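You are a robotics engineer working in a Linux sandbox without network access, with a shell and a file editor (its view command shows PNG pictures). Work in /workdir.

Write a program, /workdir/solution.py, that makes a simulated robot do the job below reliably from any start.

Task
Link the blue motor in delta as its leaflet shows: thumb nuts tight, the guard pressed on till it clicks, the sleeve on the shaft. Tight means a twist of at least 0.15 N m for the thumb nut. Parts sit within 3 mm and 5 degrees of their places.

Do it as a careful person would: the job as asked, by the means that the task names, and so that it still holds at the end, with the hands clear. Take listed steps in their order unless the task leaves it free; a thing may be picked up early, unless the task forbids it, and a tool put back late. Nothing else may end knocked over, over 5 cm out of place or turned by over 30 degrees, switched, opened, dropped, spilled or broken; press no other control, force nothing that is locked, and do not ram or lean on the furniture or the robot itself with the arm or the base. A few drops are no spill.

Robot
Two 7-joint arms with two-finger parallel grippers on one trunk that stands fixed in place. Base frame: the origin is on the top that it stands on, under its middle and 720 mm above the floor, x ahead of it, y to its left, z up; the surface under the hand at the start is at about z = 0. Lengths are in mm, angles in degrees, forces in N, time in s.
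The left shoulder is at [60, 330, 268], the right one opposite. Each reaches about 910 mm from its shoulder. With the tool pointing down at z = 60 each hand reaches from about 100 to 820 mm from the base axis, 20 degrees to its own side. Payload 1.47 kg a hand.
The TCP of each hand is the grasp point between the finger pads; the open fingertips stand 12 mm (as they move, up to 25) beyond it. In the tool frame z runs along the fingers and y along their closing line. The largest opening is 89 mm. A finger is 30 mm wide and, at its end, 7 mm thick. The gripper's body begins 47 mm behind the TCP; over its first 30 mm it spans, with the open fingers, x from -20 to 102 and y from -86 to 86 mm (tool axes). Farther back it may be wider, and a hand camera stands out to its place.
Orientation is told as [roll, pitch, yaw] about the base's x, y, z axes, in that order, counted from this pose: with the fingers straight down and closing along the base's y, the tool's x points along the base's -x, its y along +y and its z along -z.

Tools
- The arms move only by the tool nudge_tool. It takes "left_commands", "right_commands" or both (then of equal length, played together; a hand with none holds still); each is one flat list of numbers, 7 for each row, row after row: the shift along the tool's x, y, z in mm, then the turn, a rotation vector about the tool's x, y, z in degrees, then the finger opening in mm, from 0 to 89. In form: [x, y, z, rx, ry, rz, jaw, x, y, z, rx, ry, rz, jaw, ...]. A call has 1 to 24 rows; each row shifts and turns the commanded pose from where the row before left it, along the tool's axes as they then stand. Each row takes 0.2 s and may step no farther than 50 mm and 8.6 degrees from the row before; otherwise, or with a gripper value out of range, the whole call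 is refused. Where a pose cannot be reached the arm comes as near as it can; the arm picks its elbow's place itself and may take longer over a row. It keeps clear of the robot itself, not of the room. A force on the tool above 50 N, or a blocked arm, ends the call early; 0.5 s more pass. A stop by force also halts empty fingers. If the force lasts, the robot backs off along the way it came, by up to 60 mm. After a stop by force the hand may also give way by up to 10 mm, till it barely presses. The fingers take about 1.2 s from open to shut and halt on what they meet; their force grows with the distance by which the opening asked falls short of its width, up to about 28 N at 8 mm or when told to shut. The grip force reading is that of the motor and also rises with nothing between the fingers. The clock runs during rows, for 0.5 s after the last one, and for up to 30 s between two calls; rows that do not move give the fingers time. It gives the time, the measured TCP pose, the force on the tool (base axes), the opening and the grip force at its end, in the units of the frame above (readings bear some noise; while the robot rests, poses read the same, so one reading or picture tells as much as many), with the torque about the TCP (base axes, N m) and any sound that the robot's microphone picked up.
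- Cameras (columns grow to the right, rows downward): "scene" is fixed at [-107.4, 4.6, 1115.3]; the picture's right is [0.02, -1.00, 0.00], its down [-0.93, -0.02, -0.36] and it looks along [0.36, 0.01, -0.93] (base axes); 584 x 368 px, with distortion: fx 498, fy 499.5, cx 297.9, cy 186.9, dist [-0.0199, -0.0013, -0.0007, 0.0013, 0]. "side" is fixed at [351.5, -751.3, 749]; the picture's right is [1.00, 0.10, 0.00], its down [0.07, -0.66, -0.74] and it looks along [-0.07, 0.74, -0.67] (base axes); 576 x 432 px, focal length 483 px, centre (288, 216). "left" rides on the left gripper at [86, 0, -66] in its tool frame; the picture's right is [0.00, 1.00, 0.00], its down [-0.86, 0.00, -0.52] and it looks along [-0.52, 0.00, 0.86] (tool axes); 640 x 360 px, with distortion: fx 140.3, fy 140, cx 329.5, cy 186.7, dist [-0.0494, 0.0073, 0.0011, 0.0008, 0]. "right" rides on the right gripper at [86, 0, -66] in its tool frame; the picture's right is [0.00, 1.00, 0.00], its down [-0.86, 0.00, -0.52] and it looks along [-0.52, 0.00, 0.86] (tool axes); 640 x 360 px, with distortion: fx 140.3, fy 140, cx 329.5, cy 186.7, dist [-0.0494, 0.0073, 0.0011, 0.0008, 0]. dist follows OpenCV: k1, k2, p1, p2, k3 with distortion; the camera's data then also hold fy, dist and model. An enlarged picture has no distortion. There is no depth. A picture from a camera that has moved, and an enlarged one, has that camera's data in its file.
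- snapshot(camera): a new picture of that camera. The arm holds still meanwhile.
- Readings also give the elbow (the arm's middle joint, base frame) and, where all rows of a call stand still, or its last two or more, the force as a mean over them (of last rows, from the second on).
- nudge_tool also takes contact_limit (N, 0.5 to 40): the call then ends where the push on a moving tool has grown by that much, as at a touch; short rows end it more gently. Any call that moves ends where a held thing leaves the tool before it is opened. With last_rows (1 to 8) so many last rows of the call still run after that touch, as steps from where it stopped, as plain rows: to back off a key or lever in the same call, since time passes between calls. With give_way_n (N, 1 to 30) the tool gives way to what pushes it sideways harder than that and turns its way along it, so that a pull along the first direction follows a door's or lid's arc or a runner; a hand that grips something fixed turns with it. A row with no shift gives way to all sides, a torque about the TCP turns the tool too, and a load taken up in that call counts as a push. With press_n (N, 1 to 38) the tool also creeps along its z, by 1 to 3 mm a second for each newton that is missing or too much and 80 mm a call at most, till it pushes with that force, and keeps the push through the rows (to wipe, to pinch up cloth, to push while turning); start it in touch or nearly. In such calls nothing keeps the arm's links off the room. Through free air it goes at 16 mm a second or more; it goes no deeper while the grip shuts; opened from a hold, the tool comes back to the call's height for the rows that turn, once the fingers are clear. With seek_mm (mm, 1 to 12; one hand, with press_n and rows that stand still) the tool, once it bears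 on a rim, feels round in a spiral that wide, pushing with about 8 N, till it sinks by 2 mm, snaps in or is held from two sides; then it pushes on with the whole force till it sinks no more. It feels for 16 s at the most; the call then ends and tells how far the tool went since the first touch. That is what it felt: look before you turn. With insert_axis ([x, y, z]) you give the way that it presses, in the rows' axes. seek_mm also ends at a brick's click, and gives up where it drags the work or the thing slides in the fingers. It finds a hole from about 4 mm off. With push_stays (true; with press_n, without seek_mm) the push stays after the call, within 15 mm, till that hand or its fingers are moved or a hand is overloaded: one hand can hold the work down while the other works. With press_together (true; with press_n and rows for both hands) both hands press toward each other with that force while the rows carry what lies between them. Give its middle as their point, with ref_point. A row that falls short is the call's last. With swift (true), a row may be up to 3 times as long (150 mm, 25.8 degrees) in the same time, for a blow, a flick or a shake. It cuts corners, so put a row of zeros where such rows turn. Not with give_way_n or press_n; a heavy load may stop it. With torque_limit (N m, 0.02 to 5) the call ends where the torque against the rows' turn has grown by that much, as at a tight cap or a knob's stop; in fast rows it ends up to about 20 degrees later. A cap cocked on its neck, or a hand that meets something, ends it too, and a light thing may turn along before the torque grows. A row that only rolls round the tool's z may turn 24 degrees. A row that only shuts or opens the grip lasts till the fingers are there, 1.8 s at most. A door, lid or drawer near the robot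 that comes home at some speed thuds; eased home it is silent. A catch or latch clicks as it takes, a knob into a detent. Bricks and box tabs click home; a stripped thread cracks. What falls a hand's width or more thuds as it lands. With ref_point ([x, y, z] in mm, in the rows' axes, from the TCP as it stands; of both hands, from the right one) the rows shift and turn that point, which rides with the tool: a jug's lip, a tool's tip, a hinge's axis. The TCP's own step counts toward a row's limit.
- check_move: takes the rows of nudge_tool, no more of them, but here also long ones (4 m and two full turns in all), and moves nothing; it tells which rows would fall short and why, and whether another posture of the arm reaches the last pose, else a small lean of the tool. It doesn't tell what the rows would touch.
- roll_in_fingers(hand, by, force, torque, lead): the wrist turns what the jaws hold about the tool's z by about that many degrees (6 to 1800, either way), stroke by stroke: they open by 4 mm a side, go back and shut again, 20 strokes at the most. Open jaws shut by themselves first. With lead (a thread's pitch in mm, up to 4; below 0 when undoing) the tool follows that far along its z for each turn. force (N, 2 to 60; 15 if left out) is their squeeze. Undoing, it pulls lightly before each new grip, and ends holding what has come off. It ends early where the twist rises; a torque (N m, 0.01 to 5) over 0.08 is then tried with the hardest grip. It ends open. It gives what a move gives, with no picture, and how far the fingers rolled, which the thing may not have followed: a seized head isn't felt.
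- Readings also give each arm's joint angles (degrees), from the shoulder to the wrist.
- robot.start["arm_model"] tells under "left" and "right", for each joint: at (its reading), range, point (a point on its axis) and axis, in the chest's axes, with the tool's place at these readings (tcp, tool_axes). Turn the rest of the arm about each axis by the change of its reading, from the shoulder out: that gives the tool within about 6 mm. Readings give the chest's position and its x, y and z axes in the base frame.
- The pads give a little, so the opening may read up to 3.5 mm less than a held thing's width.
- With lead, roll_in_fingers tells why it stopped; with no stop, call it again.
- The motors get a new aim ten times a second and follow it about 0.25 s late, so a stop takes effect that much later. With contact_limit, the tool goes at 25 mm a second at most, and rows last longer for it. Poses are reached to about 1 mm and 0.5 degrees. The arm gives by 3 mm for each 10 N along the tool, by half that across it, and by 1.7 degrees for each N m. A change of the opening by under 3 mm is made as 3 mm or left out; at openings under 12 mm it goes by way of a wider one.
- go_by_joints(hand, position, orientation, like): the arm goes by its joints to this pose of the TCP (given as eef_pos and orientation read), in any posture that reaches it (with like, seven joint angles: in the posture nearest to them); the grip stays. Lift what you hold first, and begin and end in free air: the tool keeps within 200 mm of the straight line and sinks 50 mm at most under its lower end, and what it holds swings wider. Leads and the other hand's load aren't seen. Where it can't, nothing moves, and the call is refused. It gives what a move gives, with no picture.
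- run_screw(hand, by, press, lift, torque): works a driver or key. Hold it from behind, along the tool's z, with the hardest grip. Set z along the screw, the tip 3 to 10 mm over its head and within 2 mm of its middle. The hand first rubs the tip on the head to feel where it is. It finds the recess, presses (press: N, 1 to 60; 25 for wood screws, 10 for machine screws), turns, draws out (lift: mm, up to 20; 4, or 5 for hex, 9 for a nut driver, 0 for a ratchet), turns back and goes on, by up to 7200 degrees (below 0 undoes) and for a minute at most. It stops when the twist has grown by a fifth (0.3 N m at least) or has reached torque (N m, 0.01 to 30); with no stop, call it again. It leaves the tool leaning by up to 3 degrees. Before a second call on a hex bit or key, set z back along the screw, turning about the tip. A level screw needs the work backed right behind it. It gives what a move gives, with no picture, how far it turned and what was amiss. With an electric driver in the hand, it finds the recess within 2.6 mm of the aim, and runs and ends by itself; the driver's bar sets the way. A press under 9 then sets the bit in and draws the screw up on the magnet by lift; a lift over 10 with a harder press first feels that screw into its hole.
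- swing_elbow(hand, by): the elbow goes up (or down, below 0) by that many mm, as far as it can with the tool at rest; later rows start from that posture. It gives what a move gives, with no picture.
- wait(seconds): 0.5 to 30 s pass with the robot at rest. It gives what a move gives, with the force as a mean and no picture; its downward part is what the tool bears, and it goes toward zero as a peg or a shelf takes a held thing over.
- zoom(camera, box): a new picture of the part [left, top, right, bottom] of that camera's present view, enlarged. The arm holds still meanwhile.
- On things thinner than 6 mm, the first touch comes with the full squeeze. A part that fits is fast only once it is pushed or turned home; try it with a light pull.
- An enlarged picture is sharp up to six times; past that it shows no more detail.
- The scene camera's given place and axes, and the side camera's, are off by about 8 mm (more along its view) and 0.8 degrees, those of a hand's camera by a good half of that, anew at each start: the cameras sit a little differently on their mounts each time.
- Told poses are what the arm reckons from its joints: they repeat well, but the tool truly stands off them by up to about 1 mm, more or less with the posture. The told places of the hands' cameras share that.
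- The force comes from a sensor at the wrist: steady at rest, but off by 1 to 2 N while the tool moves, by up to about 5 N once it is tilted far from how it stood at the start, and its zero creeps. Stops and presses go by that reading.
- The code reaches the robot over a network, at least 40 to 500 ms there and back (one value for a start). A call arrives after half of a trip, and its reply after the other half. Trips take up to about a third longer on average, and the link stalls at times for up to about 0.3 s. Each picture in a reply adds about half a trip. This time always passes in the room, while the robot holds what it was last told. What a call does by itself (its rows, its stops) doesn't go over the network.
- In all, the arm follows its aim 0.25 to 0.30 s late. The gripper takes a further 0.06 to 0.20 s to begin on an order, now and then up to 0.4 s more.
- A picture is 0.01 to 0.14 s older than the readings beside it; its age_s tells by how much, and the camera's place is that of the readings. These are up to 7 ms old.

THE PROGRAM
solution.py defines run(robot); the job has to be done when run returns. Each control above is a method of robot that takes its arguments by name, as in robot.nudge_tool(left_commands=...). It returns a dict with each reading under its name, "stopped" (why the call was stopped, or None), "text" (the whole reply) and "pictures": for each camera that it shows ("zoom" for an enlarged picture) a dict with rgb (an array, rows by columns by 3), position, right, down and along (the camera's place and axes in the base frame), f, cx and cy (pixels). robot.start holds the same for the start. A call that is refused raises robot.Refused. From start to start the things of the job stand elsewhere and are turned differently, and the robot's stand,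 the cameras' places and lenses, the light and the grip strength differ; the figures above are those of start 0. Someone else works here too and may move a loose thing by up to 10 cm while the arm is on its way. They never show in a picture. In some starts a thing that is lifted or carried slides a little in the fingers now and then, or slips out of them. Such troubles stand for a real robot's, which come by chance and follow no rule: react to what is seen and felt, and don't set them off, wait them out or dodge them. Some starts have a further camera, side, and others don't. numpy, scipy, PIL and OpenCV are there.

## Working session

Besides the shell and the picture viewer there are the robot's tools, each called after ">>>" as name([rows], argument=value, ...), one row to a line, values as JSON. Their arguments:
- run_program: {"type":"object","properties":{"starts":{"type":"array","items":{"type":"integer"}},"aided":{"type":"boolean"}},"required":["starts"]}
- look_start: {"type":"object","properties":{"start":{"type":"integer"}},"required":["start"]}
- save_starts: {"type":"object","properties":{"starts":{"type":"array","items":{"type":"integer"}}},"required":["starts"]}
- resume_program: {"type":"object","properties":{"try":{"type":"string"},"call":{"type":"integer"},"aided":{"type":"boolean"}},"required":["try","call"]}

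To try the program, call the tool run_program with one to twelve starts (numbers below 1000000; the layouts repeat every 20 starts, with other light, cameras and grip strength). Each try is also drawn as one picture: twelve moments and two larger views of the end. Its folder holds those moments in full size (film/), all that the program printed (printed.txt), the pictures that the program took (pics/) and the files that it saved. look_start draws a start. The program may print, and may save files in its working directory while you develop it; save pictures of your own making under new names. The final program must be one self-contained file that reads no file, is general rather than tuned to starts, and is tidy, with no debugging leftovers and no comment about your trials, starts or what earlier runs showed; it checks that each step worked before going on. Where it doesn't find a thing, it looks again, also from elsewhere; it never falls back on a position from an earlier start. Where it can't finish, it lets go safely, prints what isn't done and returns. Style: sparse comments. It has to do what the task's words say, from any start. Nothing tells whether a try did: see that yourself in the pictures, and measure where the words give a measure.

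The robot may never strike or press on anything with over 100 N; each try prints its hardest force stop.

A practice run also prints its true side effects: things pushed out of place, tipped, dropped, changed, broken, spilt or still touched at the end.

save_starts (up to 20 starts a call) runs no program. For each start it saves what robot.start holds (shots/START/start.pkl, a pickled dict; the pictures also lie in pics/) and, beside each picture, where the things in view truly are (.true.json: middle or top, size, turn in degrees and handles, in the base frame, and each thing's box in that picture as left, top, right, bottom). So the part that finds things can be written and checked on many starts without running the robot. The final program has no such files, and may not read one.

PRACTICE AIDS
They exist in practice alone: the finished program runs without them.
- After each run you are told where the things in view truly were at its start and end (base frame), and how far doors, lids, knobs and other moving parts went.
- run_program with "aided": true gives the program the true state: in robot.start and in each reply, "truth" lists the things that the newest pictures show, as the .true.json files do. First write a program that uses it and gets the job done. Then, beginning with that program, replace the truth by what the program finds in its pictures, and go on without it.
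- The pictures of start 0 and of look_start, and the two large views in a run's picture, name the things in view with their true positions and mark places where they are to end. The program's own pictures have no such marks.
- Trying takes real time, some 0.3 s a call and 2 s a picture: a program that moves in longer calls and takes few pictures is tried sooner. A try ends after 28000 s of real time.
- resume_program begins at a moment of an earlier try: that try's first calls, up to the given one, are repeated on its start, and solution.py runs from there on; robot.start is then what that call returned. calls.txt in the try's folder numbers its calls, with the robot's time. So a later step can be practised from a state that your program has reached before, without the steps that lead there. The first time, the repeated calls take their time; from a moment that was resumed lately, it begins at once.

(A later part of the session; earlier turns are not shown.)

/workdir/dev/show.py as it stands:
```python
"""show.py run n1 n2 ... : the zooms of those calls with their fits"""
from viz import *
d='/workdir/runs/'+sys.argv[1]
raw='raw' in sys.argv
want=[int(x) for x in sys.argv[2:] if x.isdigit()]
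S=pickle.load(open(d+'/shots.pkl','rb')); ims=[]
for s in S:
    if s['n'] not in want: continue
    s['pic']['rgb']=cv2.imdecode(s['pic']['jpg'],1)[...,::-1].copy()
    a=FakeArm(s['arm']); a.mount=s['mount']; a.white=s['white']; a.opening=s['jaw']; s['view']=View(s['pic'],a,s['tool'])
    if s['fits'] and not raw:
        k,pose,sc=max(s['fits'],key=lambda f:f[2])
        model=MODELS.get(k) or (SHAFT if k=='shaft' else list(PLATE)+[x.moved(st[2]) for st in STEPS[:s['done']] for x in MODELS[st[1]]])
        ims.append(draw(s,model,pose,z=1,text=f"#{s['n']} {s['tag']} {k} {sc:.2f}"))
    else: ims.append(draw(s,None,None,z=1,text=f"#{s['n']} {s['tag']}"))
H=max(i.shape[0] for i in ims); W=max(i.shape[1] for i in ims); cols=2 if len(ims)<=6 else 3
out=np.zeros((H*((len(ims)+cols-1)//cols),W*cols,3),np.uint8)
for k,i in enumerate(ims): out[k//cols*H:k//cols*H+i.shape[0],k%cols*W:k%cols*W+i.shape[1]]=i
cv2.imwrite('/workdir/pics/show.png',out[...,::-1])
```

```bash
cd /workdir; grep -v 'examine -> .* guard' runs/018_start6/log.txt | awk '/link 2/{c++} c>=1' | cut -c1-250 | head -130
```

```text
attempt ======== link 2 t=164.4 real=256 cpu=39
  #116 t=170.3 l n=16 [214.9, 338.6, 93.8] [15.3, 0.3, 114.0] F [0.1, -0.2, -0.1] Tz 0.0 o 24.8 q 6 -46 -19 175 -9 65 -66 ez 507  
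examine -> #117 link [202.3 326.5  13. ] tilt 16 x115 merit 0.78
recheck -> True
  #119 t=174.6 l n=2 [216.5, 329.1, 94.7] [15.4, -12.0, 110.3] F [0.0, -0.1, -0.1] Tz 0.0 o 24.8 q 13 -38 -8 171 -9 66 -56 ez 531  
pick left link hold 0 [206.1 332.3  35.5] z[-0.32  0.09 -0.94] x-69.5
  #120 t=177.3 l n=5 [208.6, 331.9, 49.7] [15.4, -11.8, 110.4] F [-0.1, -0.1, 0.0] Tz 0.01 o 24.8 q 12 -30 -10 176 -11 54 -56 ez 548 {'contact_limit': 6} 
  #121 t=179.1 l n=5 [207.1, 332.8, 35.6] [15.4, -11.8, 110.4] F [-0.1, -0.1, 0.2] Tz 0.0 o 24.8 q 12 -26 -10 176 -11 49 -56 ez 554 {'contact_limit': 6} 
  #122 t=180.6 l n=1 [207.5, 332.9, 36.1] [15.3, -11.4, 110.7] F [0.4, 0.3, 1.7] Tz 0.01 o 15.3 q 11 -26 -10 177 -11 49 -56 ez 554  
  #123 t=182.2 l n=4 [215.6, 329.7, 94.9] [15.3, -11.5, 110.6] F [0.2, -0.1, -0.3] Tz -0.01 o 15.3 q 12 -39 -9 171 -9 66 -56 ez 529  
sight_held [11.3 -0.  27.2] z[-0.46  0.   -0.89] x-180.0
sight_held -> #124 True [ 8.1  0.1 28.2] z[-0.44 -0.   -0.9 ] x-179.4 0.4
pick -> True
  #126 t=187.5 l n=16 [259.8, -39.1, 211.1] [-0.3, -25.9, 179.1] F [-0.1, 0.0, -0.1] Tz 0.0 o 15.3 q 22 5 30 115 18 78 45 ez 556  
  #127 t=188.7 l n=1 [259.9, -39.2, 203.5] [-0.3, -25.9, 179.1] F [-0.1, 0.0, 0.0] Tz 0.0 o 15.3 q 22 5 30 116 18 77 45 ez 556 {'contact_limit': 8} 
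sight_held [ 8.1  0.1 28.2] z[-0.44 -0.   -0.9 ] x-179.4
sight_held -> #128 True [ 7.8  0.1 28.2] z[-0.42 -0.01 -0.91] x-179.0 0.47
sight_motor -> #129 True [254.3 -39.8 155.8] z[0. 0. 1.] x-3.0 0.69
  #131 t=191.5 l n=1 [258.6, -39.5, 203.6] [-0.4, -24.7, 177.8] F [0.0, 0.1, -0.1] Tz 0.02 o 15.3 q 23 5 30 116 17 77 44 ez 556  
line_up -> [259.  -40.  184.7] z[-0.42  0.02 -0.91] x-1.9
  #132 t=193.4 l n=9 [258.9, -39.4, 197.2] [-0.3, -24.8, 177.9] F [0.0, 0.1, 0.2] Tz 0.01 o 15.3 q 23 5 30 117 17 76 44 ez 556 {'contact_limit': 5} {'stopped': 'stopped in row 5 (left hand): the force on the tool changed by as much as was asked; the 
  #133 t=201.6 l n=5 [254.8, -39.8, 184.1] [-0.1, -25.0, 179.0] F [-0.1, 0.1, 0.0] Tz 0.02 o 14.8 q 23 6 30 119 18 73 45 ez 555 {'press_n': 8, 'seek_mm': 4} {'stopped': 'stopped in row 5 (left hand): it sank and bears again, or is held from two sides
insert -> True off [-4.24  0.2  -0.6 ] load [-0.1  0.   0.1]
  #134 t=203.1 l n=1 [254.8, -39.9, 184.1] [-0.1, -25.0, 179.0] F [-0.1, 0.2, 0.1] Tz 0.02 o 20.9 q 23 6 30 119 18 73 45 ez 555  
  #135 t=204.3 l n=2 [254.7, -39.9, 209.1] [-0.1, -24.9, 179.1] F [-0.1, 0.0, 0.1] Tz -0.01 o 20.9 q 23 4 30 116 18 77 45 ez 558  
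  #136 t=205.9 l n=1 [254.7, -39.8, 234.5] [-0.1, -24.9, 179.0] F [-0.1, 0.0, 0.0] Tz 0.01 o 44.8 q 22 2 30 114 18 81 46 ez 559  
finish_part -> WARN [-9.2 -0.7 -6.4] z[-0.01 -0.01  1.  ] x-0.4 0.85
attempt -> False
attempt ======== link 2 t=205.9 real=315 cpu=43
attempt -> False
attempt ======== link 2 t=205.9 real=317 cpu=45
attempt -> False
attempt ======== link 2 t=205.9 real=321 cpu=47
attempt -> False
attempt ======== link 2 t=205.9 real=325 cpu=50
attempt -> False
attempt ======== link 2 t=205.9 real=328 cpu=52
  #139 t=222.4 l n=24 [114.6, 69.1, 224.1] [0.1, 0.0, -2.0] F [-0.1, 0.0, -0.2] Tz 0.01 o 28.8 q 58 -44 17 152 12 71 -116 ez 514  
  #140 t=223.9 l n=3 [114.6, 69.2, 88.1] [0.3, 0.1, -1.9] F [-0.3, 0.0, -0.1] Tz 0.01 o 28.8 q 60 -28 22 167 16 40 -115 ez 550  
examine -> #141 link [132.2  68.6  15.7] tilt 2 x-113 merit 0.90
recheck -> True
  #143 t=232.8 l n=24 [122.6, 70.9, 224.9] [1.8, 5.4, 172.8] F [-0.1, -0.1, 0.0] Tz 0.0 o 24.8 q 17 -70 45 152 41 85 30 ez 401  
  #144 t=236.5 l n=12 [126.5, 71.9, 96.6] [7.8, 0.3, -112.6] F [0.0, 0.2, 0.2] Tz 0.0 o 24.8 q 26 -58 65 167 55 57 108 ez 442  
pick left link hold 0 [129.8  69.7  36.1] z[ 0.13 -0.05 -0.99] x67.4
  #145 t=239.9 l n=5 [129.0, 69.7, 50.8] [7.9, 0.1, -112.8] F [0.2, 0.0, 0.0] Tz 0.01 o 24.8 q 40 -26 50 172 30 25 128 ez 546 {'contact_limit': 6} 
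  #146 t=241.7 l n=5 [129.6, 69.8, 36.6] [7.9, 0.2, -112.8] F [-0.1, -0.1, -0.1] Tz 0.01 o 24.8 q 41 -20 48 172 23 19 133 ez 555 {'contact_limit': 6} 
  #147 t=243.2 l n=1 [129.6, 69.6, 36.8] [8.3, -0.2, -112.8] F [-0.1, -0.1, -0.1] Tz 0.01 o 0.0 q 41 -20 48 173 24 19 133 ez 555  
  #148 t=244.8 l n=1 [129.6, 69.7, 36.7] [8.3, -0.2, -112.8] F [-0.1, -0.1, -0.1] Tz 0.01 o 24.8 q 41 -20 48 173 24 19 133 ez 555  
  #149 t=246.3 l n=3 [125.7, 71.5, 96.0] [8.1, 0.0, -112.7] F [0.0, -0.3, -0.2] Tz 0.0 o 24.8 q 48 -38 40 170 26 40 130 ez 523  
pick -> WARN
attempt -> False
attempt ======== link 2 t=246.3 real=361 cpu=55
  #151 t=248.1 l n=1 [125.7, 71.6, 95.6] [8.0, 0.1, -112.7] F [0.0, -0.2, -0.2] Tz 0.0 o 24.8 q 48 -38 40 170 26 40 130 ez 524  
examine -> #152 link [135.   45.9  15.3] tilt 180 x88 merit 0.11
  #153 t=251.6 l n=0 [125.7, 71.7, 95.6] [8.0, 0.1, -112.7] F [0.0, -0.2, -0.2] Tz 0.01 o 24.8 q 64 -33 20 171 6 36 143 ez 540 {'hand': 'left', 'by': 300} 
  #155 t=253.4 l n=3 [126.2, 71.4, 200.5] [8.0, -0.1, -112.3] F [0.1, -0.1, -0.3] Tz 0.0 o 24.8 q 65 -47 14 160 5 61 141 ez 505  
examine -> #157 link [218.1  98.4  15.3] tilt 0 x63 merit 0.82
examine -> #158 nut [255.5  58.8  20.1] tilt 90 x172 merit 0.70
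recheck -> WARN gone
attempt -> False
attempt ======== link 2 t=253.4 real=373 cpu=58
  #160 t=262.4 l n=24 [221.7, 115.4, 225.0] [8.1, 31.6, 79.8] F [-0.5, -0.2, 0.0] Tz 0.02 o 24.8 q 93 -84 -55 161 -35 70 -28 ez 327  
  #161 t=264.1 l n=4 [229.2, 119.5, 144.6] [-0.1, 35.3, 62.2] F [-0.6, 0.1, 0.1] Tz 0.04 o 24.8 q 90 -88 -76 166 -51 65 -47 ez 292  
  #162 t=266.8 l n=2 [229.2, 120.1, 96.5] [0.0, 35.2, 62.8] F [-0.2, -0.1, -0.1] Tz 0.01 o 24.8 q 89 -84 -89 168 -62 59 -49 ez 299 {'contact_limit': 8} 
examine -> #163 link [219.1  98.6  15.3] tilt 0 x63 merit 0.88
recheck -> True
  #165 t=270.0 l n=1 [230.3, 120.7, 97.0] [0.5, 34.8, 63.6] F [-0.3, -0.1, -0.2] Tz 0.01 o 24.8 q 89 -84 -88 168 -61 59 -48 ez 301  
pick left link hold 0 [221.9 104.2  39.4] z[-0.26 -0.51 -0.82] x-116.5
  #166 t=272.7 l n=5 [223.5, 108.5, 52.5] [0.1, 35.1, 63.4] F [-0.3, -0.3, 0.0] Tz 0.02 o 24.8 q 94 -80 -101 167 -74 51 -46 ez 306 {'contact_limit': 6} 
  #167 t=274.6 l n=5 [222.8, 104.3, 38.9] [0.1, 35.1, 63.4] F [-0.2, -0.2, -0.2] Tz 0.02 o 24.8 q 97 -80 -105 166 -78 49 -45 ez 306 {'contact_limit': 6} 
  #168 t=276.0 l n=1 [222.3, 104.1, 39.2] [-0.1, 34.9, 63.4] F [-0.6, -0.2, 0.6] Tz 0.03 o 14.8 q 97 -80 -105 167 -78 49 -45 ez 307  
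  #169 t=277.6 l n=4 [229.8, 120.6, 97.1] [-0.1, 34.8, 63.3] F [-0.2, 0.0, -0.5] Tz 0.01 o 14.8 q 88 -84 -88 168 -62 59 -49 ez 303  
sight_held [-11.2   0.   27.7] z[ 0.58 -0.   -0.82] x-180.0
sight_held -> #170 True [-12.9  -1.3  27.6] z[ 0.55  0.   -0.84] x-178.1 0.74
pick -> True
  #171 t=281.2 l n=0 [229.6, 120.5, 96.7] [0.0, 34.9, 63.4] F [-0.2, 0.0, -0.3] Tz 0.02 o 14.8 q 51 -29 -24 171 38 40 -118 ez 548 {'hand': 'left', 'by': 300} 
  #173 t=286.6 l n=21 [250.5, -40.8, 214.2] [0.0, 33.4, 178.7] F [0.1, 0.4, -0.4] Tz -0.02 o 14.8 q -4 -57 73 141 32 48 46 ez 442  
  #174 t=287.8 l n=1 [249.8, -40.7, 204.8] [0.0, 33.3, 178.7] F [0.0, 0.0, -0.1] Tz 0.0 o 14.8 q -4 -57 74 142 33 47 45 ez 440 {'contact_limit': 8} 
sight_held [-12.9  -1.3  27.6] z[ 0.55  0.   -0.84] x-178.1
sight_held -> #175 True [-14.   -1.4  29.1] z[ 0.56  0.   -0.83] x-177.7 0.75
sight_motor -> #176 True [252.4 -36.9 154.7] z[0. 0. 1.] x-1.6 0.75
  #177 t=291.8 l n=0 [249.5, -41.4, 204.9] [0.2, 33.1, 178.7] F [0.1, 0.0, -0.4] Tz 0.0 o 14.8 q 65 -14 11 141 -39 50 100 ez 565 {'hand': 'left', 'by': 300} 
  #179 t=297.8 l n=24 [256.9, -35.9, 280.3] [6.7, 27.8, 17.7] F [0.0, -0.1, 0.0] Tz 0.0 o 14.8 q 81 1 -32 108 23 89 -119 ez 560  
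  #180 t=299.6 l n=4 [257.6, -35.1, 214.8] [0.2, 33.7, 0.6] F [-0.3, 0.1, 0.0] Tz 0.01 o 14.8 q 82 9 -37 112 28 88 -143 ez 551  
  #181 t=300.9 l n=1 [257.0, -35.9, 205.5] [0.2, 33.7, 0.1] F [0.0, 0.0, 0.1] Tz 0.02 o 14.8 q 82 10 -36 112 29 86 -144 ez 549 {'contact_limit': 8} 
sight_held [-14.   -1.4  29.1] z[ 0.56  0.   -0.83] x-177.7
sight_held -> #182 True [-15.   -1.3  30.2] z[ 0.59  0.   -0.81] x-177.8 0.73
sight_motor -> #183 True [252.6 -41.9 155.1] z[0. 0. 1.] x-1.7 0.81
  #185 t=303.8 l n=1 [257.8, -40.3, 207.4] [0.2, 36.0, 0.0] F [-0.1, 0.1, -0.1] Tz 0.0 o 14.8 q 81 12 -36 110 31 89 -145 ez 545  
sight_held [-15.   -1.3  30.2] z[ 0.59  0.   -0.81] x-177.8
sight_held -> #186 True [-15.   -1.2  30.2] z[ 0.59  0.01 -0.81] x-177.6 0.83
sight_motor -> #187 True [252.7 -41.  155.1] z[0. 0. 1.] x-1.7 0.85
  #189 t=311.1 l n=24 [247.6, -42.0, 280.2] [-6.7, 29.6, 163.0] F [-0.1, 0.0, -0.2] Tz 0.01 o 14.8 q 74 -20 3 134 -33 60 76 ez 562  
  #190 t=312.8 l n=4 [246.3, -41.9, 216.5] [0.4, 36.1, -179.6] F [-0.1, 0.3, 0.0] Tz -0.01 o 14.8 q 69 -14 9 140 -42 54 104 ez 565  
  #191 t=314.0 l n=1 [247.1, -42.3, 207.8] [0.4, 36.1, -179.6] F [0.0, -0.2, 0.1] Tz 0.02 o 14.8 q 69 -13 9 140 -43 53 105 ez 565 {'contact_limit': 8} 
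sight_held [-15.   -1.2  30.2] z[ 0.59  0.01 -0.81] x-177.6
sight_held -> #192 True [-15.2  -1.4  30.3] z[ 0.59  0.01 -0.81] x-177.6 0.57
sight_motor -> #193 True [252.8 -37.3 155.8] z[ 0. -0.  1.] x-1.7 0.81
line_up -> False
put_down 
  #195 t=327.8 l n=18 [461.3, 343.8, 91.0] [0.4, 36.5, -179.6] F [-0.1, 0.2, 0.1] Tz -0.01 o 14.8 q 70 -40 -88 156 -117 25 82 ez 495  
  #196 t=330.8 l n=6 [478.8, 343.5, 43.8] [0.4, 36.5, 179.9] F [-0.2, 0.3, 0.0] Tz -0.02 o 14.8 q 85 -47 -103 151 -130 31 88 ez 460 {'contact_limit': 6} 
  #197 t=332.8 l n=6 [479.3, 343.1, 34.5] [0.3, 36.6, 179.9] F [-0.2, 0.4, 2.2] Tz 0.0 o 14.8 q 86 -49 -105 151 -132 32 90 ez 451 {'contact_limit': 4} 
  #198 t=334.3 l n=1 [479.1, 343.4, 33.7] [0.4, 36.3, -179.9] F [-0.2, 0.2, 0.2] Tz -0.01 o 24.8 q 87 -49 -105 151 -132 32 89 ez 451  
  #199 t=335.9 l n=4 [460.4, 343.2, 90.8] [0.4, 36.3, -179.9] F [-0.1, 0.3, 0.2] Tz -0.01 o 24.8 q 70 -38 -88 156 -117 24 83 ez 500  
put_down -> [485.  345.    0.4] z[-0.  0.  1.] x177.9
attempt -> False
attempt ======== link 2 t=335.9 real=467 cpu=70
  #200 t=338.3 l n=0 [460.7, 343.8, 91.5] [0.4, 36.4, -179.9] F [-0.1, 0.2, 0.0] Tz -0.01 o 24.8 q 73 -13 -86 148 -141 3 123 ez 555 {'hand': 'left', 'by': 300} 
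  #202 t=343.4 l n=13 [484.7, 335.8, 89.7] [-10.0, -0.3, 178.1] F [0.0, 0.0, 0.4] Tz 0.01 o 24.8 q -131 -48 113 104 -139 -58 146 ez 447  
examine -> #203 link [485.2 344.    5.9] tilt 0 x-3 merit 0.78
recheck -> True
  #205 t=346.9 l n=1 [485.3, 335.1, 90.2] [-10.3, 0.1, 177.0] F [0.1, 0.0, 0.1] Tz 0.01 o 24.8 q -130 -48 113 104 -140 -57 146 ez 449  
pick left link hold 0 [485.  339.9  30.6] z[ 0.01  0.17 -0.98] x-2.8
  #206 t=349.6 l n=5 [484.9, 338.4, 45.2] [-10.2, 0.1, 177.1] F [-0.2, -0.1, 0.3] Tz 0.01 o 24.8 q -134 -51 118 106 -136 -52 144 ez 435 {'contact_limit': 6} 
  #207 t=351.5 l n=5 [484.8, 339.5, 30.9] [-9.7, -0.1, 177.0] F [0.1, -0.3, -0.1] Tz 0.02 o 24.8 q -135 -52 119 106 -135 -51 142 ez 429 {'contact_limit': 6} 
  #208 t=353.2 l n=1 [485.3, 340.0, 31.1] [-9.8, -0.1, 177.0] F [-0.2, 0.1, 0.2] Tz 0.01 o 15.5 q -135 -52 119 106 -134 -51 142 ez 429  
  #209 t=354.8 l n=4 [484.9, 334.0, 90.7] [-9.8, -0.1, 177.1] F [-0.2, -0.3, -0.1] Tz 0.02 o 15.5 q -131 -48 113 104 -139 -58 146 ez 449  
sight_held [ 0.2 -0.  30.9] z[-0.  0. -1.] x-0.0
sight_held -> #210 True [-1.9  0.8 32.3] z[-0.   -0.17 -0.99] x1.7 0.67
pick -> True
  #211 t=357.5 l n=0 [485.2, 334.4, 90.8] [-9.8, 0.0, 177.0] F [-0.1, 0.4, -0.1] Tz 0.01 o 15.5 q -147 -35 142 101 -166 -51 168 ez 486 {'hand': 'left', 'by': 300} 
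  #212 check left hand would fall short: row 4, 5, 6, 7 (row 4: joint 6, 7 at its end (1 is at the shoulder); short by 32.0 mm and 0.0 degrees; another posture of the arm reaches the last pose)
  #214 t=363.9 l n=24 [290.3, 28.4, 278.7] [-6.2, 2.4, 29.1] F [-0.1, 0.0, -0.1] Tz 0.01 o 15.5 q -69 -13 109 102 -162 -70 64 ez 550  
  #215 t=365.9 l n=6 [251.6, -32.8, 214.1] [-9.8, -0.2, 0.2] F [0.2, -0.1, 0.1] Tz 0.02 o 15.5 q -72 -18 120 106 -155 -59 38 ez 539  
  #216 t=367.1 l n=1 [250.5, -31.9, 206.6] [-9.7, -0.2, 0.3] F [-0.2, 0.0, -0.1] Tz 0.02 o 15.5 q -74 -17 122 107 -155 -58 38 ez 540 {'contact_limit': 8} 
sight_held [-1.9  0.8 32.3] z[-0.   -0.17 -0.99] x1.7
sight_held -> #217 True [-4.4  0.7 34.7] z[ 0.01 -0.17 -0.99] x2.4 0.71
sight_motor -> #218 True [252.4 -40.7 155.5] z[ 0. -0.  1.] x-1.9 0.81
  #220 t=370.2 l n=1 [248.1, -35.4, 208.8] [-9.8, 1.0, 0.2] F [0.1, 0.0, -0.3] Tz 0.01 o 15.5 q -75 -18 122 106 -154 -59 38 ez 538  
```

```bash
cd /workdir/dev; python3 show.py 018_start6 117 124 128 137 175 186 210 217 129; head -12 ../runs/018_start6/log.txt | cut -c1-200; grep calibrate ../runs/018_start*/log.txt
```

```text
  #1 t=1.0 l n=1 [385.3, 68.7, 289.9] [0.1, 0.1, 0.1] F [-0.1, 0.1, -0.2] Tz 0.01 o 88.8 q 38 -12 1 119 0 73 -141 ez 566  
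  #2 t=2.2 r n=2 [373.3, -273.4, 290.1] [0.0, 0.0, 0.0] F [-0.2, -0.1, 0.2] Tz -0.01 o 88.8 q 71 -48 -43 134 -30 86 -138 ez 492  
  #3 t=3.9 r n=0 [373.1, -273.1, 289.2] [0.0, 0.0, 0.1] F [-0.3, -0.1, 0.6] Tz 0.0 o 88.8 q 38 -34 -22 136 -12 77 -157 ez 537 {'hand': 'right', 'by': 300} 
  #5 t=9.9 r n=24 [163.6, -590.4, 289.1] [-0.1, 0.0, 168.0] F [-0.2, 0.0, -0.1] Tz -0.01 o 88.8 q -35 -44 -24 140 -17 82 -38 ez 511  
  #6 t=11.0 r n=1 [149.9, -599.4, 289.2] [-0.1, -0.1, 160.0] F [-0.1, -0.2, 0.0] Tz 0.0 o 88.8 q -38 -44 -25 140 -17 82 -33 ez 513  
  #7 t=12.5 r n=0 [150.0, -599.5, 289.5] [0.0, -0.1, 160.1] F [-0.3, 0.1, -0.1] Tz 0.0 o 88.8 q -66 -39 -4 140 -3 79 -49 ez 529 {'hand': 'right', 'by': 300} 
  #9 t=14.5 l n=4 [267.0, -32.5, 276.0] [0.2, -0.2, 6.3] F [-0.2, -0.1, 0.2] Tz -0.01 o 88.8 q 45 -12 14 121 3 70 -116 ez 565  
  #12 t=17.8 l n=8 [266.5, 20.7, 226.5] [0.0, 25.1, 66.6] F [0.1, -0.1, 0.2] Tz -0.02 o 88.8 q 39 -26 5 146 32 55 -88 ez 554  
  #15 t=21.1 l n=8 [244.8, -40.2, 243.8] [-0.1, -20.0, 116.7] F [-0.1, 0.1, 0.1] Tz 0.0 o 88.8 q 35 6 29 106 -2 89 2 ez 554  
  #18 t=24.4 l n=8 [211.0, -57.6, 235.6] [-19.8, 0.2, 166.4] F [0.1, 0.1, 0.2] Tz 0.01 o 88.8 q 43 4 32 110 -12 84 65 ez 557  
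  #21 t=27.7 l n=8 [225.8, -52.7, 226.0] [0.0, 0.0, -133.3] F [-0.1, -0.1, 0.0] Tz 0.0 o 88.8 q 37 -11 28 128 6 62 109 ez 565  
calibrate -> True left [252.4 -40.1 155.8] z[0. 0. 1.] x-2.0 mount [ 0.32  1.45 -1.16] white [1.03 1.01 0.96]
../runs/018_start10/log.txt:calibrate -> True left [253.7  10.  156.1] z[0. 0. 1.] x0.3 mount [10.29 -2.93 -5.24] white [1.01 1.   0.99]
../runs/018_start10/log.txt:calibrate -> True right [253.2  10.7 155.3] z[0. 0. 1.] x0.8 mount [ 1.55  0.99 -0.56] white [1.01 0.99 1.  ]
../runs/018_start11/log.txt:calibrate -> True left [303.  -40.3 154.8] z[0. 0. 1.] x-0.8 mount [-3.57 -0.09  8.21] white [1. 1. 1.]
../runs/018_start11/log.txt:calibrate -> True right [302.8 -40.  156.1] z[0. 0. 1.] x0.4 mount [ 3.95  2.97 -7.14] white [1.01 0.99 1.  ]
../runs/018_start13/log.txt:calibrate -> True left [253.  110.  155.1] z[0. 0. 1.] x-0.7 mount [0.74 0.25 3.18] white [0.99 1.   1.  ]
../runs/018_start13/log.txt:calibrate -> True right [252.7 110.1 155.6] z[0. 0. 1.] x-0.0 mount [-3.24  0.12  2.85] white [1.   1.02 0.98]
../runs/018_start14/log.txt:calibrate -> True left [ 353.3 -190.4  154.8] z[0. 0. 1.] x-0.9 mount [2.34 0.26 3.82] white [0.97 0.98 1.04]
../runs/018_start14/log.txt:calibrate -> True right [ 354.4 -189.7  155.9] z[0. 0. 1.] x0.2 mount [ 0.51 -3.87 -4.76] white [0.99 1.   1.  ]
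../runs/018_start2/log.txt:calibrate -> True left [354.2 -39.9 155.6] z[0. 0. 1.] x0.6 mount [-1.05 -3.32  2.7 ] white [1.02 1.01 0.98]
../runs/018_start2/log.txt:calibrate -> True right [352.5 -40.2 155. ] z[0. 0. 1.] x0.3 mount [-1.28 -1.76  2.22] white [1.01 0.99 1.  ]
../runs/018_start3/log.txt:calibrate -> True left [353.2  10.2 155.5] z[0. 0. 1.] x-0.1 mount [0.5  4.54 0.98] white [0.99 1.02 0.99]
../runs/018_start3/log.txt:calibrate -> True right [353.    9.7 155.5] z[0. 0. 1.] x0.5 mount [-1.11  4.13 -2.85] white [0.97 1.01 1.02]
../runs/018_start4/log.txt:calibrate -> True left [253.3  10.7 155.5] z[0. 0. 1.] x-2.5 mount [-1.17  2.17  4.02] white [0.98 1.01 1.01]
../runs/018_start4/log.txt:calibrate -> True right [252.8  10.2 155.6] z[0. 0. 1.] x0.1 mount [ 4.64  0.47 -3.21] white [0.97 1.01 1.01]
../runs/018_start5/log.txt:calibrate -> True left [253.  -39.8 156.4] z[0. 0. 1.] x-0.2 mount [-0.59  2.    2.9 ] white [1.02 1.   0.98]
../runs/018_start5/log.txt:calibrate -> True right [253.9 -40.5 155.2] z[0. 0. 1.] x-0.4 mount [ 2.11 -1.77  3.79] white [0.98 1.01 1.01]
../runs/018_start6/log.txt:calibrate -> True left [252.4 -40.1 155.8] z[0. 0. 1.] x-2.0 mount [ 0.32  1.45 -1.16] white [1.03 1.01 0.96]
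../runs/018_start6/log.txt:calibrate -> True right [252.8 -39.9 155.5] z[0. 0. 1.] x-0.0 mount [-0.58  2.03 -8.45] white [1.01 1.01 0.98]
../runs/018_start7/log.txt:calibrate -> True left [303. 110. 155.] z[0. 0. 1.] x-0.6 mount [-3.05  0.83 11.69] white [0.96 1.01 1.03]
../runs/018_start7/log.txt:calibrate -> True right [301.6 109.7 155.8] z[0. 0. 1.] x0.7 mount [ 3.02 -1.   -8.41] white [1.02 1.01 0.98]
../runs/018_start8/log.txt:calibrate -> True left [252.9  10.2 154.8] z[0. 0. 1.] x-0.8 mount [-1.69  2.44  1.2 ] white [1.03 0.99 0.98]
../runs/018_start8/log.txt:calibrate -> True right [252.5   9.3 155.8] z[0. 0. 1.] x0.7 mount [ 2.94 -4.58 -2.  ] white [0.98 0.99 1.03]
../runs/018_start9/log.txt:calibrate -> True left [252.6 -40.2 155.4] z[0. 0. 1.] x-0.2 mount [-0.5   2.47  4.21] white [1.01 1.02 0.97]
../runs/018_start9/log.txt:calibrate -> True right [253.  -40.1 156.1] z[0. 0. 1.] x-0.4 mount [3.89 1.73 0.94] white [1.02 1.01 0.97]
```

View /workdir/pics/show.png

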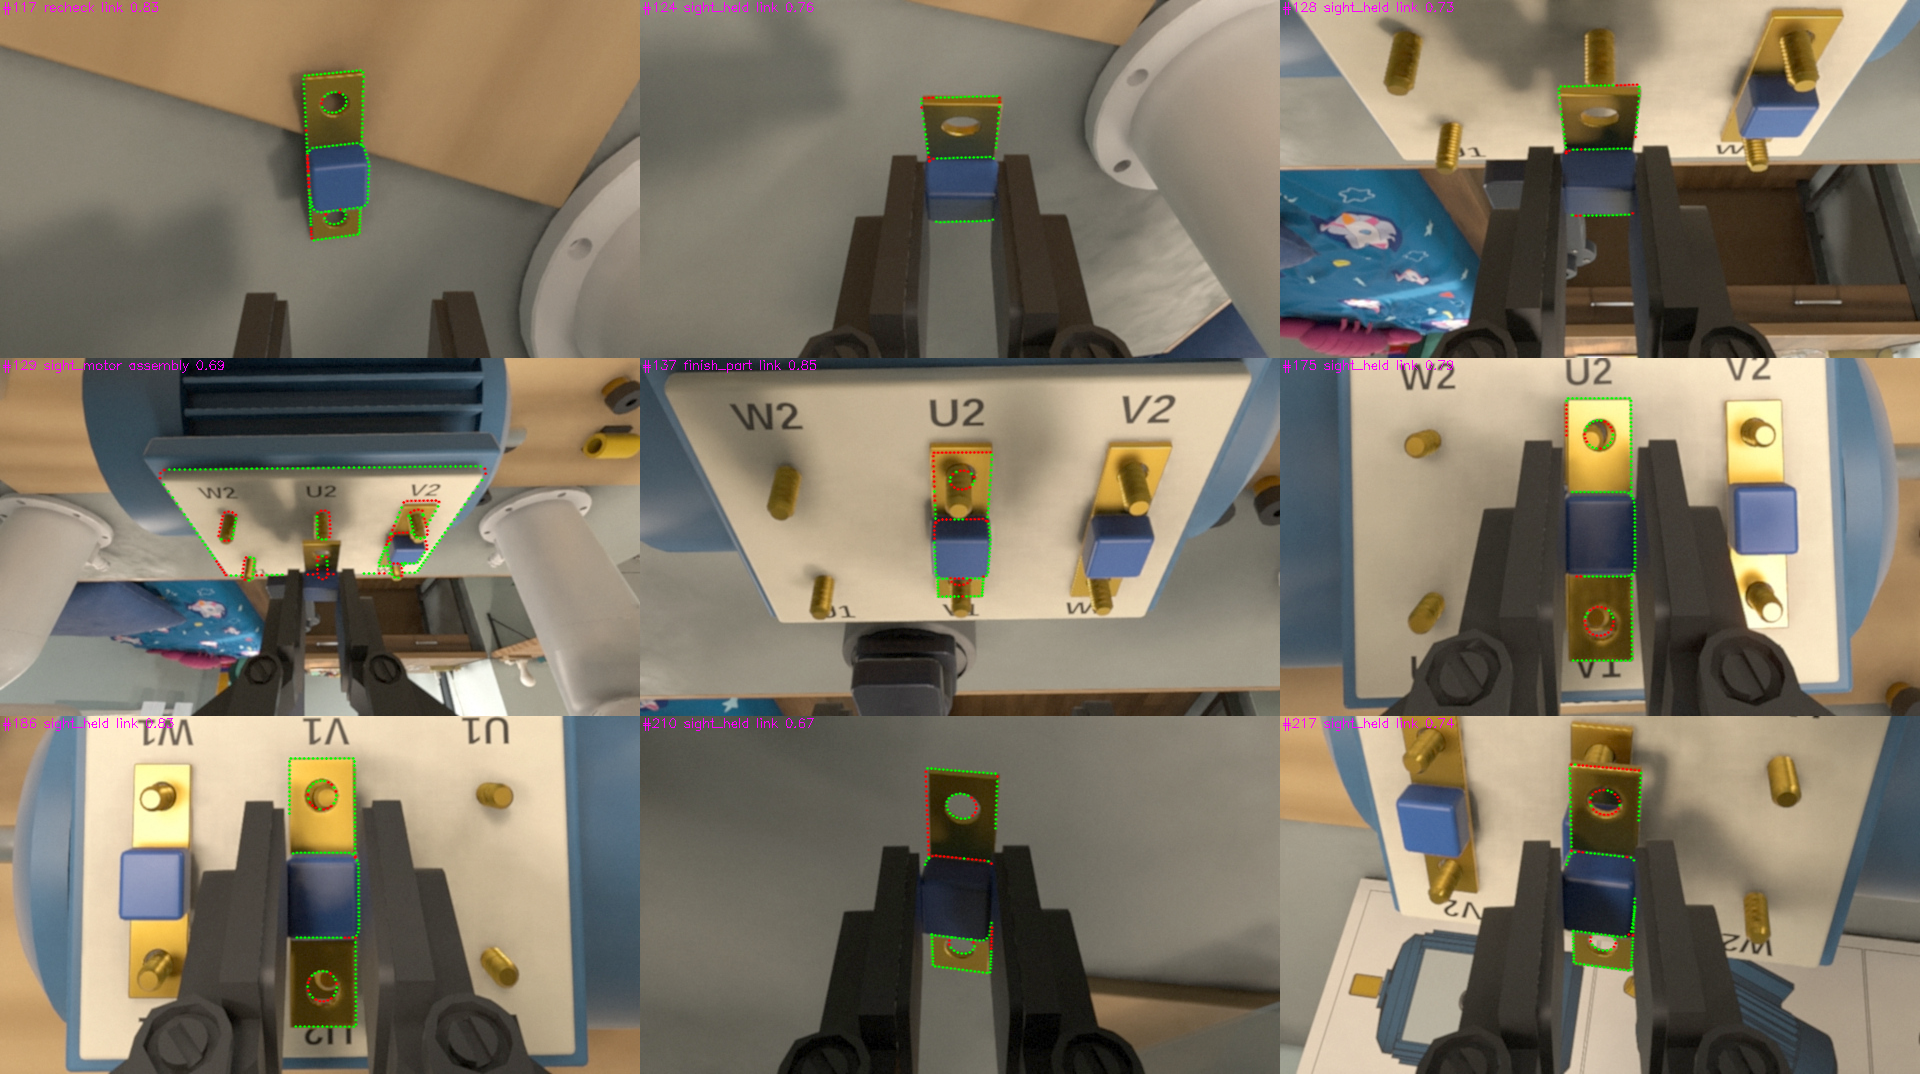

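```bash
cd /workdir; for k in 7 13; do echo "=== $k"; grep -v 'examine -> .* guard' runs/018_start$k/log.txt | grep 'examine.*link\|=====\|WARN\|check' | cut -c1-230 | head -32; done
```

```text
=== 7
examine -> #32 link [203.8 466.7  14.5] tilt 0 x28 merit 0.92
examine -> #33 link [167.7 140.4  12.4] tilt 16 x147 merit 0.82
examine -> #40 link [166.5 222.1   7. ] tilt 90 x-91 merit 0.85
attempt ======== link 1 t=81.2 real=170 cpu=26
examine -> #80 link [202.7 467.1  15.3] tilt 0 x28 merit 0.94
recheck -> True
attempt ======== link 2 t=130.3 real=218 cpu=29
examine -> #104 link [171.3 143.5  11.9] tilt 15 x147 merit 0.78
recheck -> True
examine -> #109 link [171.6 142.   12.3] tilt 16 x147 merit 0.88
recheck -> True
attempt ======== link 3 t=178.1 real=273 cpu=34
  #136 check right hand would fall short: row 6, 7, 8, 9, 10 (row 6: the arm would meet the other arm; short by 80.0 mm and 7.0 degrees; no clear posture reaches the last pose from here)
  #137 check right hand would fall short: row 6, 7, 8, 9, 10 (row 6: the arm would meet the other arm; short by 81.0 mm and 7.0 degrees; no clear posture reaches the last pose from here)
  #138 check right hand would fall short: row 6, 7, 8, 9, 10 (row 6: the arm would meet the other arm; short by 103.0 mm and 15.0 degrees; no clear posture reaches the last pose from here)
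  #139 check right hand would fall short: row 6, 10 (row 6: the arm would meet the other arm; short by 22.0 mm and 2.0 degrees; no clear posture reaches the last pose from here)
  #140 check right hand would fall short: row 6, 7, 8, 9, 10 (row 6: the arm would meet the other arm; short by 82.0 mm and 7.0 degrees; no clear posture reaches the last pose from here)
  #141 check right hand would fall short: row 6, 7, 8, 9, 10 (row 6: the arm would meet the other arm; short by 71.0 mm and 6.0 degrees; no clear posture reaches the last pose from here)
  #142 check right hand would fall short: row 6, 7, 8, 9, 10 (row 6: the arm would meet the other arm; short by 83.0 mm and 7.0 degrees; no clear posture reaches the last pose from here)
attempt ======== link 3 t=186.6 real=284 cpu=34
  #143 check right hand would fall short: row 6, 7, 8, 9, 10 (row 6: the arm would meet the other arm; short by 80.0 mm and 7.0 degrees; no clear posture reaches the last pose from here)
  #144 check right hand would fall short: row 6, 7, 8, 9, 10 (row 6: the arm would meet the other arm; short by 81.0 mm and 7.0 degrees; no clear posture reaches the last pose from here)
  #145 check right hand would fall short: row 6, 7, 8, 9, 10 (row 6: the arm would meet the other arm; short by 103.0 mm and 15.0 degrees; no clear posture reaches the last pose from here)
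  #146 check right hand would fall short: row 6, 10 (row 6: the arm would meet the other arm; short by 22.0 mm and 2.0 degrees; no clear posture reaches the last pose from here)
  #147 check right hand would fall short: row 6, 7, 8, 9, 10 (row 6: the arm would meet the other arm; short by 82.0 mm and 7.0 degrees; no clear posture reaches the last pose from here)
  #148 check right hand would fall short: row 6, 7, 8, 9, 10 (row 6: the arm would meet the other arm; short by 71.0 mm and 6.0 degrees; no clear posture reaches the last pose from here)
  #149 check right hand would fall short: row 6, 7, 8, 9, 10 (row 6: the arm would meet the other arm; short by 83.0 mm and 7.0 degrees; no clear posture reaches the last pose from here)
attempt ======== link 3 t=186.6 real=290 cpu=35
  #150 check right hand would fall short: row 6, 7, 8, 9, 10 (row 6: the arm would meet the other arm; short by 80.0 mm and 7.0 degrees; no clear posture reaches the last pose from here)
  #151 check right hand would fall short: row 6, 7, 8, 9, 10 (row 6: the arm would meet the other arm; short by 81.0 mm and 7.0 degrees; no clear posture reaches the last pose from here)
  #152 check right hand would fall short: row 6, 7, 8, 9, 10 (row 6: the arm would meet the other arm; short by 103.0 mm and 15.0 degrees; no clear posture reaches the last pose from here)
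  #153 check right hand would fall short: row 6, 10 (row 6: the arm would meet the other arm; short by 22.0 mm and 2.0 degrees; no clear posture reaches the last pose from here)
=== 13
  #76 check right hand would fall short: row 3 (row 3: the arm would meet the other arm; short by 108.0 mm and 3.0 degrees; no clear posture reaches the last pose from here)
  #77 check right hand would fall short: row 3 (row 3: the arm would meet the other arm; short by 108.0 mm and 3.0 degrees; no clear posture reaches the last pose from here)
  #78 check right hand would fall short: row 3 (row 3: the arm would meet the other arm; short by 108.0 mm and 3.0 degrees; no clear posture reaches the last pose from here)
  #79 check right hand would fall short: row 3 (row 3: the arm would meet the other arm; short by 108.0 mm and 3.0 degrees; no clear posture reaches the last pose from here)
examine -> #86 link [141.4 214.4  15.1] tilt 0 x93 merit 0.96
attempt ======== link 1 t=128.1 real=215 cpu=33
  #109 check right hand would fall short: row 5, 6, 7, 8, 9, 10 (row 5: the arm would meet the other arm; short by 28.0 mm and 26.0 degrees; no clear posture reaches the last pose from here)
  #110 check right hand would fall short: row 5, 6, 7, 8, 9, 10 (row 5: the arm would meet the other arm; short by 32.0 mm and 31.0 degrees; no clear posture reaches the last pose from here)
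  #111 check right hand would fall short: row 3, 4, 5, 6, 7 (row 3: the arm would meet the other arm; short by 72.0 mm and 34.0 degrees; no clear posture reaches the last pose from here)
  #112 check right hand would fall short: row 3, 4, 5, 6, 7 (row 3: the arm would meet the other arm; short by 75.0 mm and 6.0 degrees; no clear posture reaches the last pose from here)
  #113 check right hand would fall short: row 3, 4, 5, 6, 7 (row 3: the arm would meet the other arm; short by 60.0 mm and 5.0 degrees; no clear posture reaches the last pose from here)
  #114 check right hand would fall short: row 4, 5, 6, 7, 8, 9, 10 (row 4: the arm would meet the other arm; short by 3.0 mm and 3.0 degrees; no clear posture reaches the last pose from here)
attempt ======== link 1 t=132.3 real=221 cpu=33
  #115 check right hand would fall short: row 5, 6, 7, 8, 9, 10 (row 5: the arm would meet the other arm; short by 28.0 mm and 26.0 degrees; no clear posture reaches the last pose from here)
  #116 check right hand would fall short: row 5, 6, 7, 8, 9, 10 (row 5: the arm would meet the other arm; short by 32.0 mm and 31.0 degrees; no clear posture reaches the last pose from here)
  #117 check right hand would fall short: row 3, 4, 5, 6, 7 (row 3: the arm would meet the other arm; short by 72.0 mm and 34.0 degrees; no clear posture reaches the last pose from here)
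  #118 check right hand would fall short: row 3, 4, 5, 6, 7 (row 3: the arm would meet the other arm; short by 75.0 mm and 6.0 degrees; no clear posture reaches the last pose from here)
  #119 check right hand would fall short: row 3, 4, 5, 6, 7 (row 3: the arm would meet the other arm; short by 60.0 mm and 5.0 degrees; no clear posture reaches the last pose from here)
  #120 check right hand would fall short: row 4, 5, 6, 7, 8, 9, 10 (row 4: the arm would meet the other arm; short by 3.0 mm and 3.0 degrees; no clear posture reaches the last pose from here)
attempt ======== link 1 t=132.3 real=225 cpu=34
  #121 check right hand would fall short: row 5, 6, 7, 8, 9, 10 (row 5: the arm would meet the other arm; short by 28.0 mm and 26.0 degrees; no clear posture reaches the last pose from here)
  #122 check right hand would fall short: row 5, 6, 7, 8, 9, 10 (row 5: the arm would meet the other arm; short by 32.0 mm and 31.0 degrees; no clear posture reaches the last pose from here)
  #123 check right hand would fall short: row 3, 4, 5, 6, 7 (row 3: the arm would meet the other arm; short by 72.0 mm and 34.0 degrees; no clear posture reaches the last pose from here)
  #124 check right hand would fall short: row 3, 4, 5, 6, 7 (row 3: the arm would meet the other arm; short by 75.0 mm and 6.0 degrees; no clear posture reaches the last pose from here)
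  #125 check right hand would fall short: row 3, 4, 5, 6, 7 (row 3: the arm would meet the other arm; short by 60.0 mm and 5.0 degrees; no clear posture reaches the last pose from here)
  #126 check right hand would fall short: row 4, 5, 6, 7, 8, 9, 10 (row 4: the arm would meet the other arm; short by 3.0 mm and 3.0 degrees; no clear posture reaches the last pose from here)
attempt ======== link 1 t=132.3 real=230 cpu=34
  #127 check right hand would fall short: row 5, 6, 7, 8, 9, 10 (row 5: the arm would meet the other arm; short by 28.0 mm and 26.0 degrees; no clear posture reaches the last pose from here)
  #128 check right hand would fall short: row 5, 6, 7, 8, 9, 10 (row 5: the arm would meet the other arm; short by 32.0 mm and 31.0 degrees; no clear posture reaches the last pose from here)
  #129 check right hand would fall short: row 3, 4, 5, 6, 7 (row 3: the arm would meet the other arm; short by 72.0 mm and 34.0 degrees; no clear posture reaches the last pose from here)
  #130 check right hand would fall short: row 3, 4, 5, 6, 7 (row 3: the arm would meet the other arm; short by 75.0 mm and 6.0 degrees; no clear posture reaches the last pose from here)
  #131 check right hand would fall short: row 3, 4, 5, 6, 7 (row 3: the arm would meet the other arm; short by 60.0 mm and 5.0 degrees; no clear posture reaches the last pose from here)
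```

```bash
cd /workdir; for k in 2 3 5 8 9 10 11; do echo "=== $k"; grep '=====\|WARN\|put_down ->\|line_up -> False\|^insert\|seek_mm' runs/018_start$k/log.txt | sed -e 's/attempt ======== //' -e 's/ real=.*//' -e 's/^  #\([0-9]*\).*seek_mm.*/SEEK#\1/' -e 's/^insert -> True off \(\[[^]]*\]\).*/\1/' -e 's/thumb //' | cut -c1-90 | tr '\n' ';' | sed 's/  */ /g'; echo; done
```

```text
=== 2
link 1 t=76.2;pick -> WARN;link 1 t=111.4;[ 0.18 0.09 -0.11];link 2 t=138.5;[-0.25 -0.34 -1.26];link 3 t=169.3;recheck -> WARN gone;link 3 t=175.0;[-0.2 0.59 -1.19];nut 1 t=219.0;SEEK#206;[-0.97 -0.43 0.11];nut 2 t=262.1;[ 0.16 -0.03 0.77];nut 3 t=292.8;[ 0.06 -0.06 1.48];nut 4 t=318.4;[-0.27 -0.29 0.71];nut 5 t=343.8;[ 0.59 -0.14 0.08];nut 6 t=370.6;line_up -> False;put_down -> [ 435. -343.5 20. ] z[ 0. -1. -0.] x-88.1;nut 6 t=407.6;[ 0.01 -0.7 0.72];shaft sleeve t=440.8;SEEK#372;[ 0.97 -12.91 2.76];
=== 3
link 1 t=70.8;[ 0.15 0.1 -0.54];link 2 t=110.5;SEEK#118;[-0.37 0.28 -1.44];link 3 t=159.0;line_up -> False;put_down -> [185. 20. 0.2] z[0. 0. 1.] x135.0;link 3 t=187.1;[0.68 0.1 0.16];nut 1 t=211.5;[ 0.85 -0.71 0.97];nut 2 t=235.1;[-0.27 -0.86 0.66];nut 3 t=261.5;recheck -> WARN gone;nut 3 t=274.8;[0.33 0.4 0.9 ];nut 4 t=301.9;[ 0.13 -0.35 0.67];nut 5 t=326.4;nut 5 t=326.4;nut 5 t=326.4;nut 5 t=326.4;nut 5 t=326.4;[0.57 0.13 0.05];nut 6 t=398.0;nut 6 t=398.0;nut 6 t=398.0;nut 6 t=398.0;nut 6 t=398.0;nut 6 t=410.9;nut 6 t=410.9;nut 6 t=410.9;nut 6 t=410.9;SEEK#414;[ 2.4 -2.23 -0.35];shaft sleeve t=536.0;SEEK#444;[ 0.64 -2.8 0.24];
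=== 5
link 1 t=122.4;SEEK#122;[-2.82 0.96 -1.36];link 2 t=164.0;SEEK#146;[-4.25 -0.16 -2.49];link 3 t=199.1;SEEK#174;[-3.72 0.42 -3.04];nut 1 t=235.4;[-0.34 0.4 1.05];nut 2 t=268.8;[ 0.73 -0.28 1.33];nut 3 t=296.3;SEEK#247;[-0.07 0.2 -1.22];nut 4 t=341.4;[-0.26 -0.49 0.63];nut 5 t=369.2;recheck -> WARN gone;nut 5 t=377.6;nut 5 t=377.6;nut 5 t=377.6;nut 5 t=377.6;nut 5 t=377.6;nut 5 t=394.2;nut 5 t=394.2;nut 5 t=394.2;nut 5 t=394.2;[ 0.1 -0.01 0.15];nut 6 t=509.1;[ 0.27 -0.26 0.18];shaft sleeve t=586.3;line_up -> False;put_down -> [ 360.2 -463.7 11.6] z[-0.01 -1. -0. ] x-0.6;shaft sleeve t=612.0;SEEK#476;[-0.15 -1.41 1.46];
=== 8
link 1 t=75.8;SEEK#101;[-1.26 0.39 -1.78];link 2 t=136.4;SEEK#125;[-3.08 1.15 -0.89];link 3 t=171.0;SEEK#153;[-0.76 0.16 -1.27];nut 1 t=221.7;[ 0.91 -0.31 1.44];nut 2 t=255.3;[ 0.45 -0.38 1.66];nut 3 t=283.8;[0.52 0.08 1.06];nut 4 t=310.5;SEEK#248;[ 0.06 -0.43 0.32];nut 5 t=347.5;SEEK#276;[-0.94 -0.73 -0.42];nut 6 t=388.9;SEEK#305;insert -> WARN off [-0.12 -0.36 11.7 ] load [0. 0. 0.];SEEK#318;[ 2.66 -1.42 -0.5 ];shaft sleeve t=451.4;line_up -> False;put_down -> [ 384.9 -388.7 12. ] z[ 0. -1. -0.] x-20.1;shaft sleeve t=491.5;SEEK#370;[ 0.42 -2.76 1.24];
=== 9
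link 1 t=166.2;SEEK#126;[-1.99 0.93 -0.63];link 2 t=220.5;SEEK#168;[-2.59 1.06 -0.45];link 3 t=304.0;line_up -> False;put_down -> [ 335. -480. -0.2] z[ 0. -0. 1.] x-70.0;link 3 t=355.2;[ 0.2 -0.17 -0.45];nut 1 t=399.0;SEEK#244;[-0.25 -0.75 1.85];nut 2 t=439.5;SEEK#267;[-0.79 -0.1 0.65];nut 3 t=489.5;[0.12 0.38 1.67];nut 4 t=536.6;[0.02 0.25 1.37];nut 5 t=576.9;line_up -> False;put_down -> [ 343.2 -471.9 11.3] z[-0.71 -0.7 0. ] x-145.8;nut 5 t=620.8;SEEK#360;[-1.06 -0.13 -0.47];nut 6 t=685.6;nut 6 t=685.6;nut 6 t=685.6;nut 6 t=685.6;nut 6 t=685.6;pick -> WARN;nut 6 t=842.5;recheck -> WARN gone;nut 6 t=849.6;[ 0.09 -0.23 0.68];shaft sleeve t=890.1;line_up -> False;put_down -> [ 360. -438.7 12.1] z[ 0. -1. 0.] x0.1;shaft sleeve t=923.7;[ -0.22 -13.69 0.24];
=== 10
link 1 t=73.8;SEEK#106;[ 0.93 0.07 -0.45];link 2 t=151.1;[-0.55 0.13 0.15];link 3 t=209.2;pick -> WARN;link 3 t=231.1;recheck -> WARN gone;link 3 t=237.1;line_up -> False;put_down -> [360. 470. 0.4] z[-0. 0. 1.] x0.2;link 3 t=282.1;[ 0.39 -0.08 -0.32];nut 1 t=309.1;SEEK#237;[2.16 0.21 1.51];nut 2 t=338.5;[ 0.27 -0.11 1.63];nut 3 t=374.9;[-0.02 0.26 0.51];nut 4 t=402.4;[0.04 0.21 0.42];nut 5 t=428.1;pick -> WARN;nut 5 t=446.5;pick -> WARN;nut 5 t=465.8;line_up -> False;put_down -> [ 318.1 -471.8 11. ] z[-0.7 -0.71 0. ] x44.9;nut 5 t=503.5;[-0.8 -0.62 0.37];nut 6 t=538.6;recheck -> WARN gone;nut 6 t=551.3;recheck -> WARN gone;nut 6 t=565.2;nut 6 t=565.2;nut 6 t=565.2;nut 6 t=565.2;nut 6 t=565.2;line_up -> False;put_down -> [ 368.1 -446.8 9.3] z[-0.71 -0.71 -0. ] x99.5;nut 6 t=663.5;SEEK#474;[ 1.57 -0.75 0.26];shaft sleeve t=703.3;line_up -> False;put_down -> [ 296.6 -468.4 10.9] z[-0.71 -0.71 0. ] x78.4;shaft sleeve t=744.7;SEEK#527;[ 0.87 -3.18 1.2 ];
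=== 11
link 1 t=90.5;[ 0.36 -0.15 -0.24];link 2 t=156.2;line_up -> False;put_down -> [385. 420. -1.8] z[-0. 0. 1.] x0.2;link 2 t=194.9;[ 0.58 -0.65 -0.38];link 3 t=232.0;[ 0.06 0.05 -0.71];nut 1 t=268.2;[ 0.85 -0.11 2.35];nut 2 t=309.9;SEEK#221;[-0.81 -0.74 -0.35];nut 3 t=360.8;[0.19 0.78 1.07];nut 4 t=393.8;line_up -> False;look_for_dropped WARN;nut 4 t=416.4;[-0.1 -0.05 -0.13];nut 5 t=457.1;[0.14 0.27 0.4 ];nut 6 t=496.6;pick -> WARN;nut 6 t=518.9;line_up -> False;look_for_dropped WARN;put_down -> [318.7 -98.2 20.3] z[ 0.05 -1. -0. ] x-87.2;nut 6 t=554.2;nut 6 t=554.2;nut 6 t=554.2;nut 6 t=554.2;nut 6 t=554.2;nut 6 t=569.2;nut 6 t=569.2;nut 6 t=569.2;nut 6 t=569.2;SEEK#400;[-0.09 -0.83 0.82];shaft sleeve t=682.4;SEEK#425;[-1.13 2.6 1.48];
```

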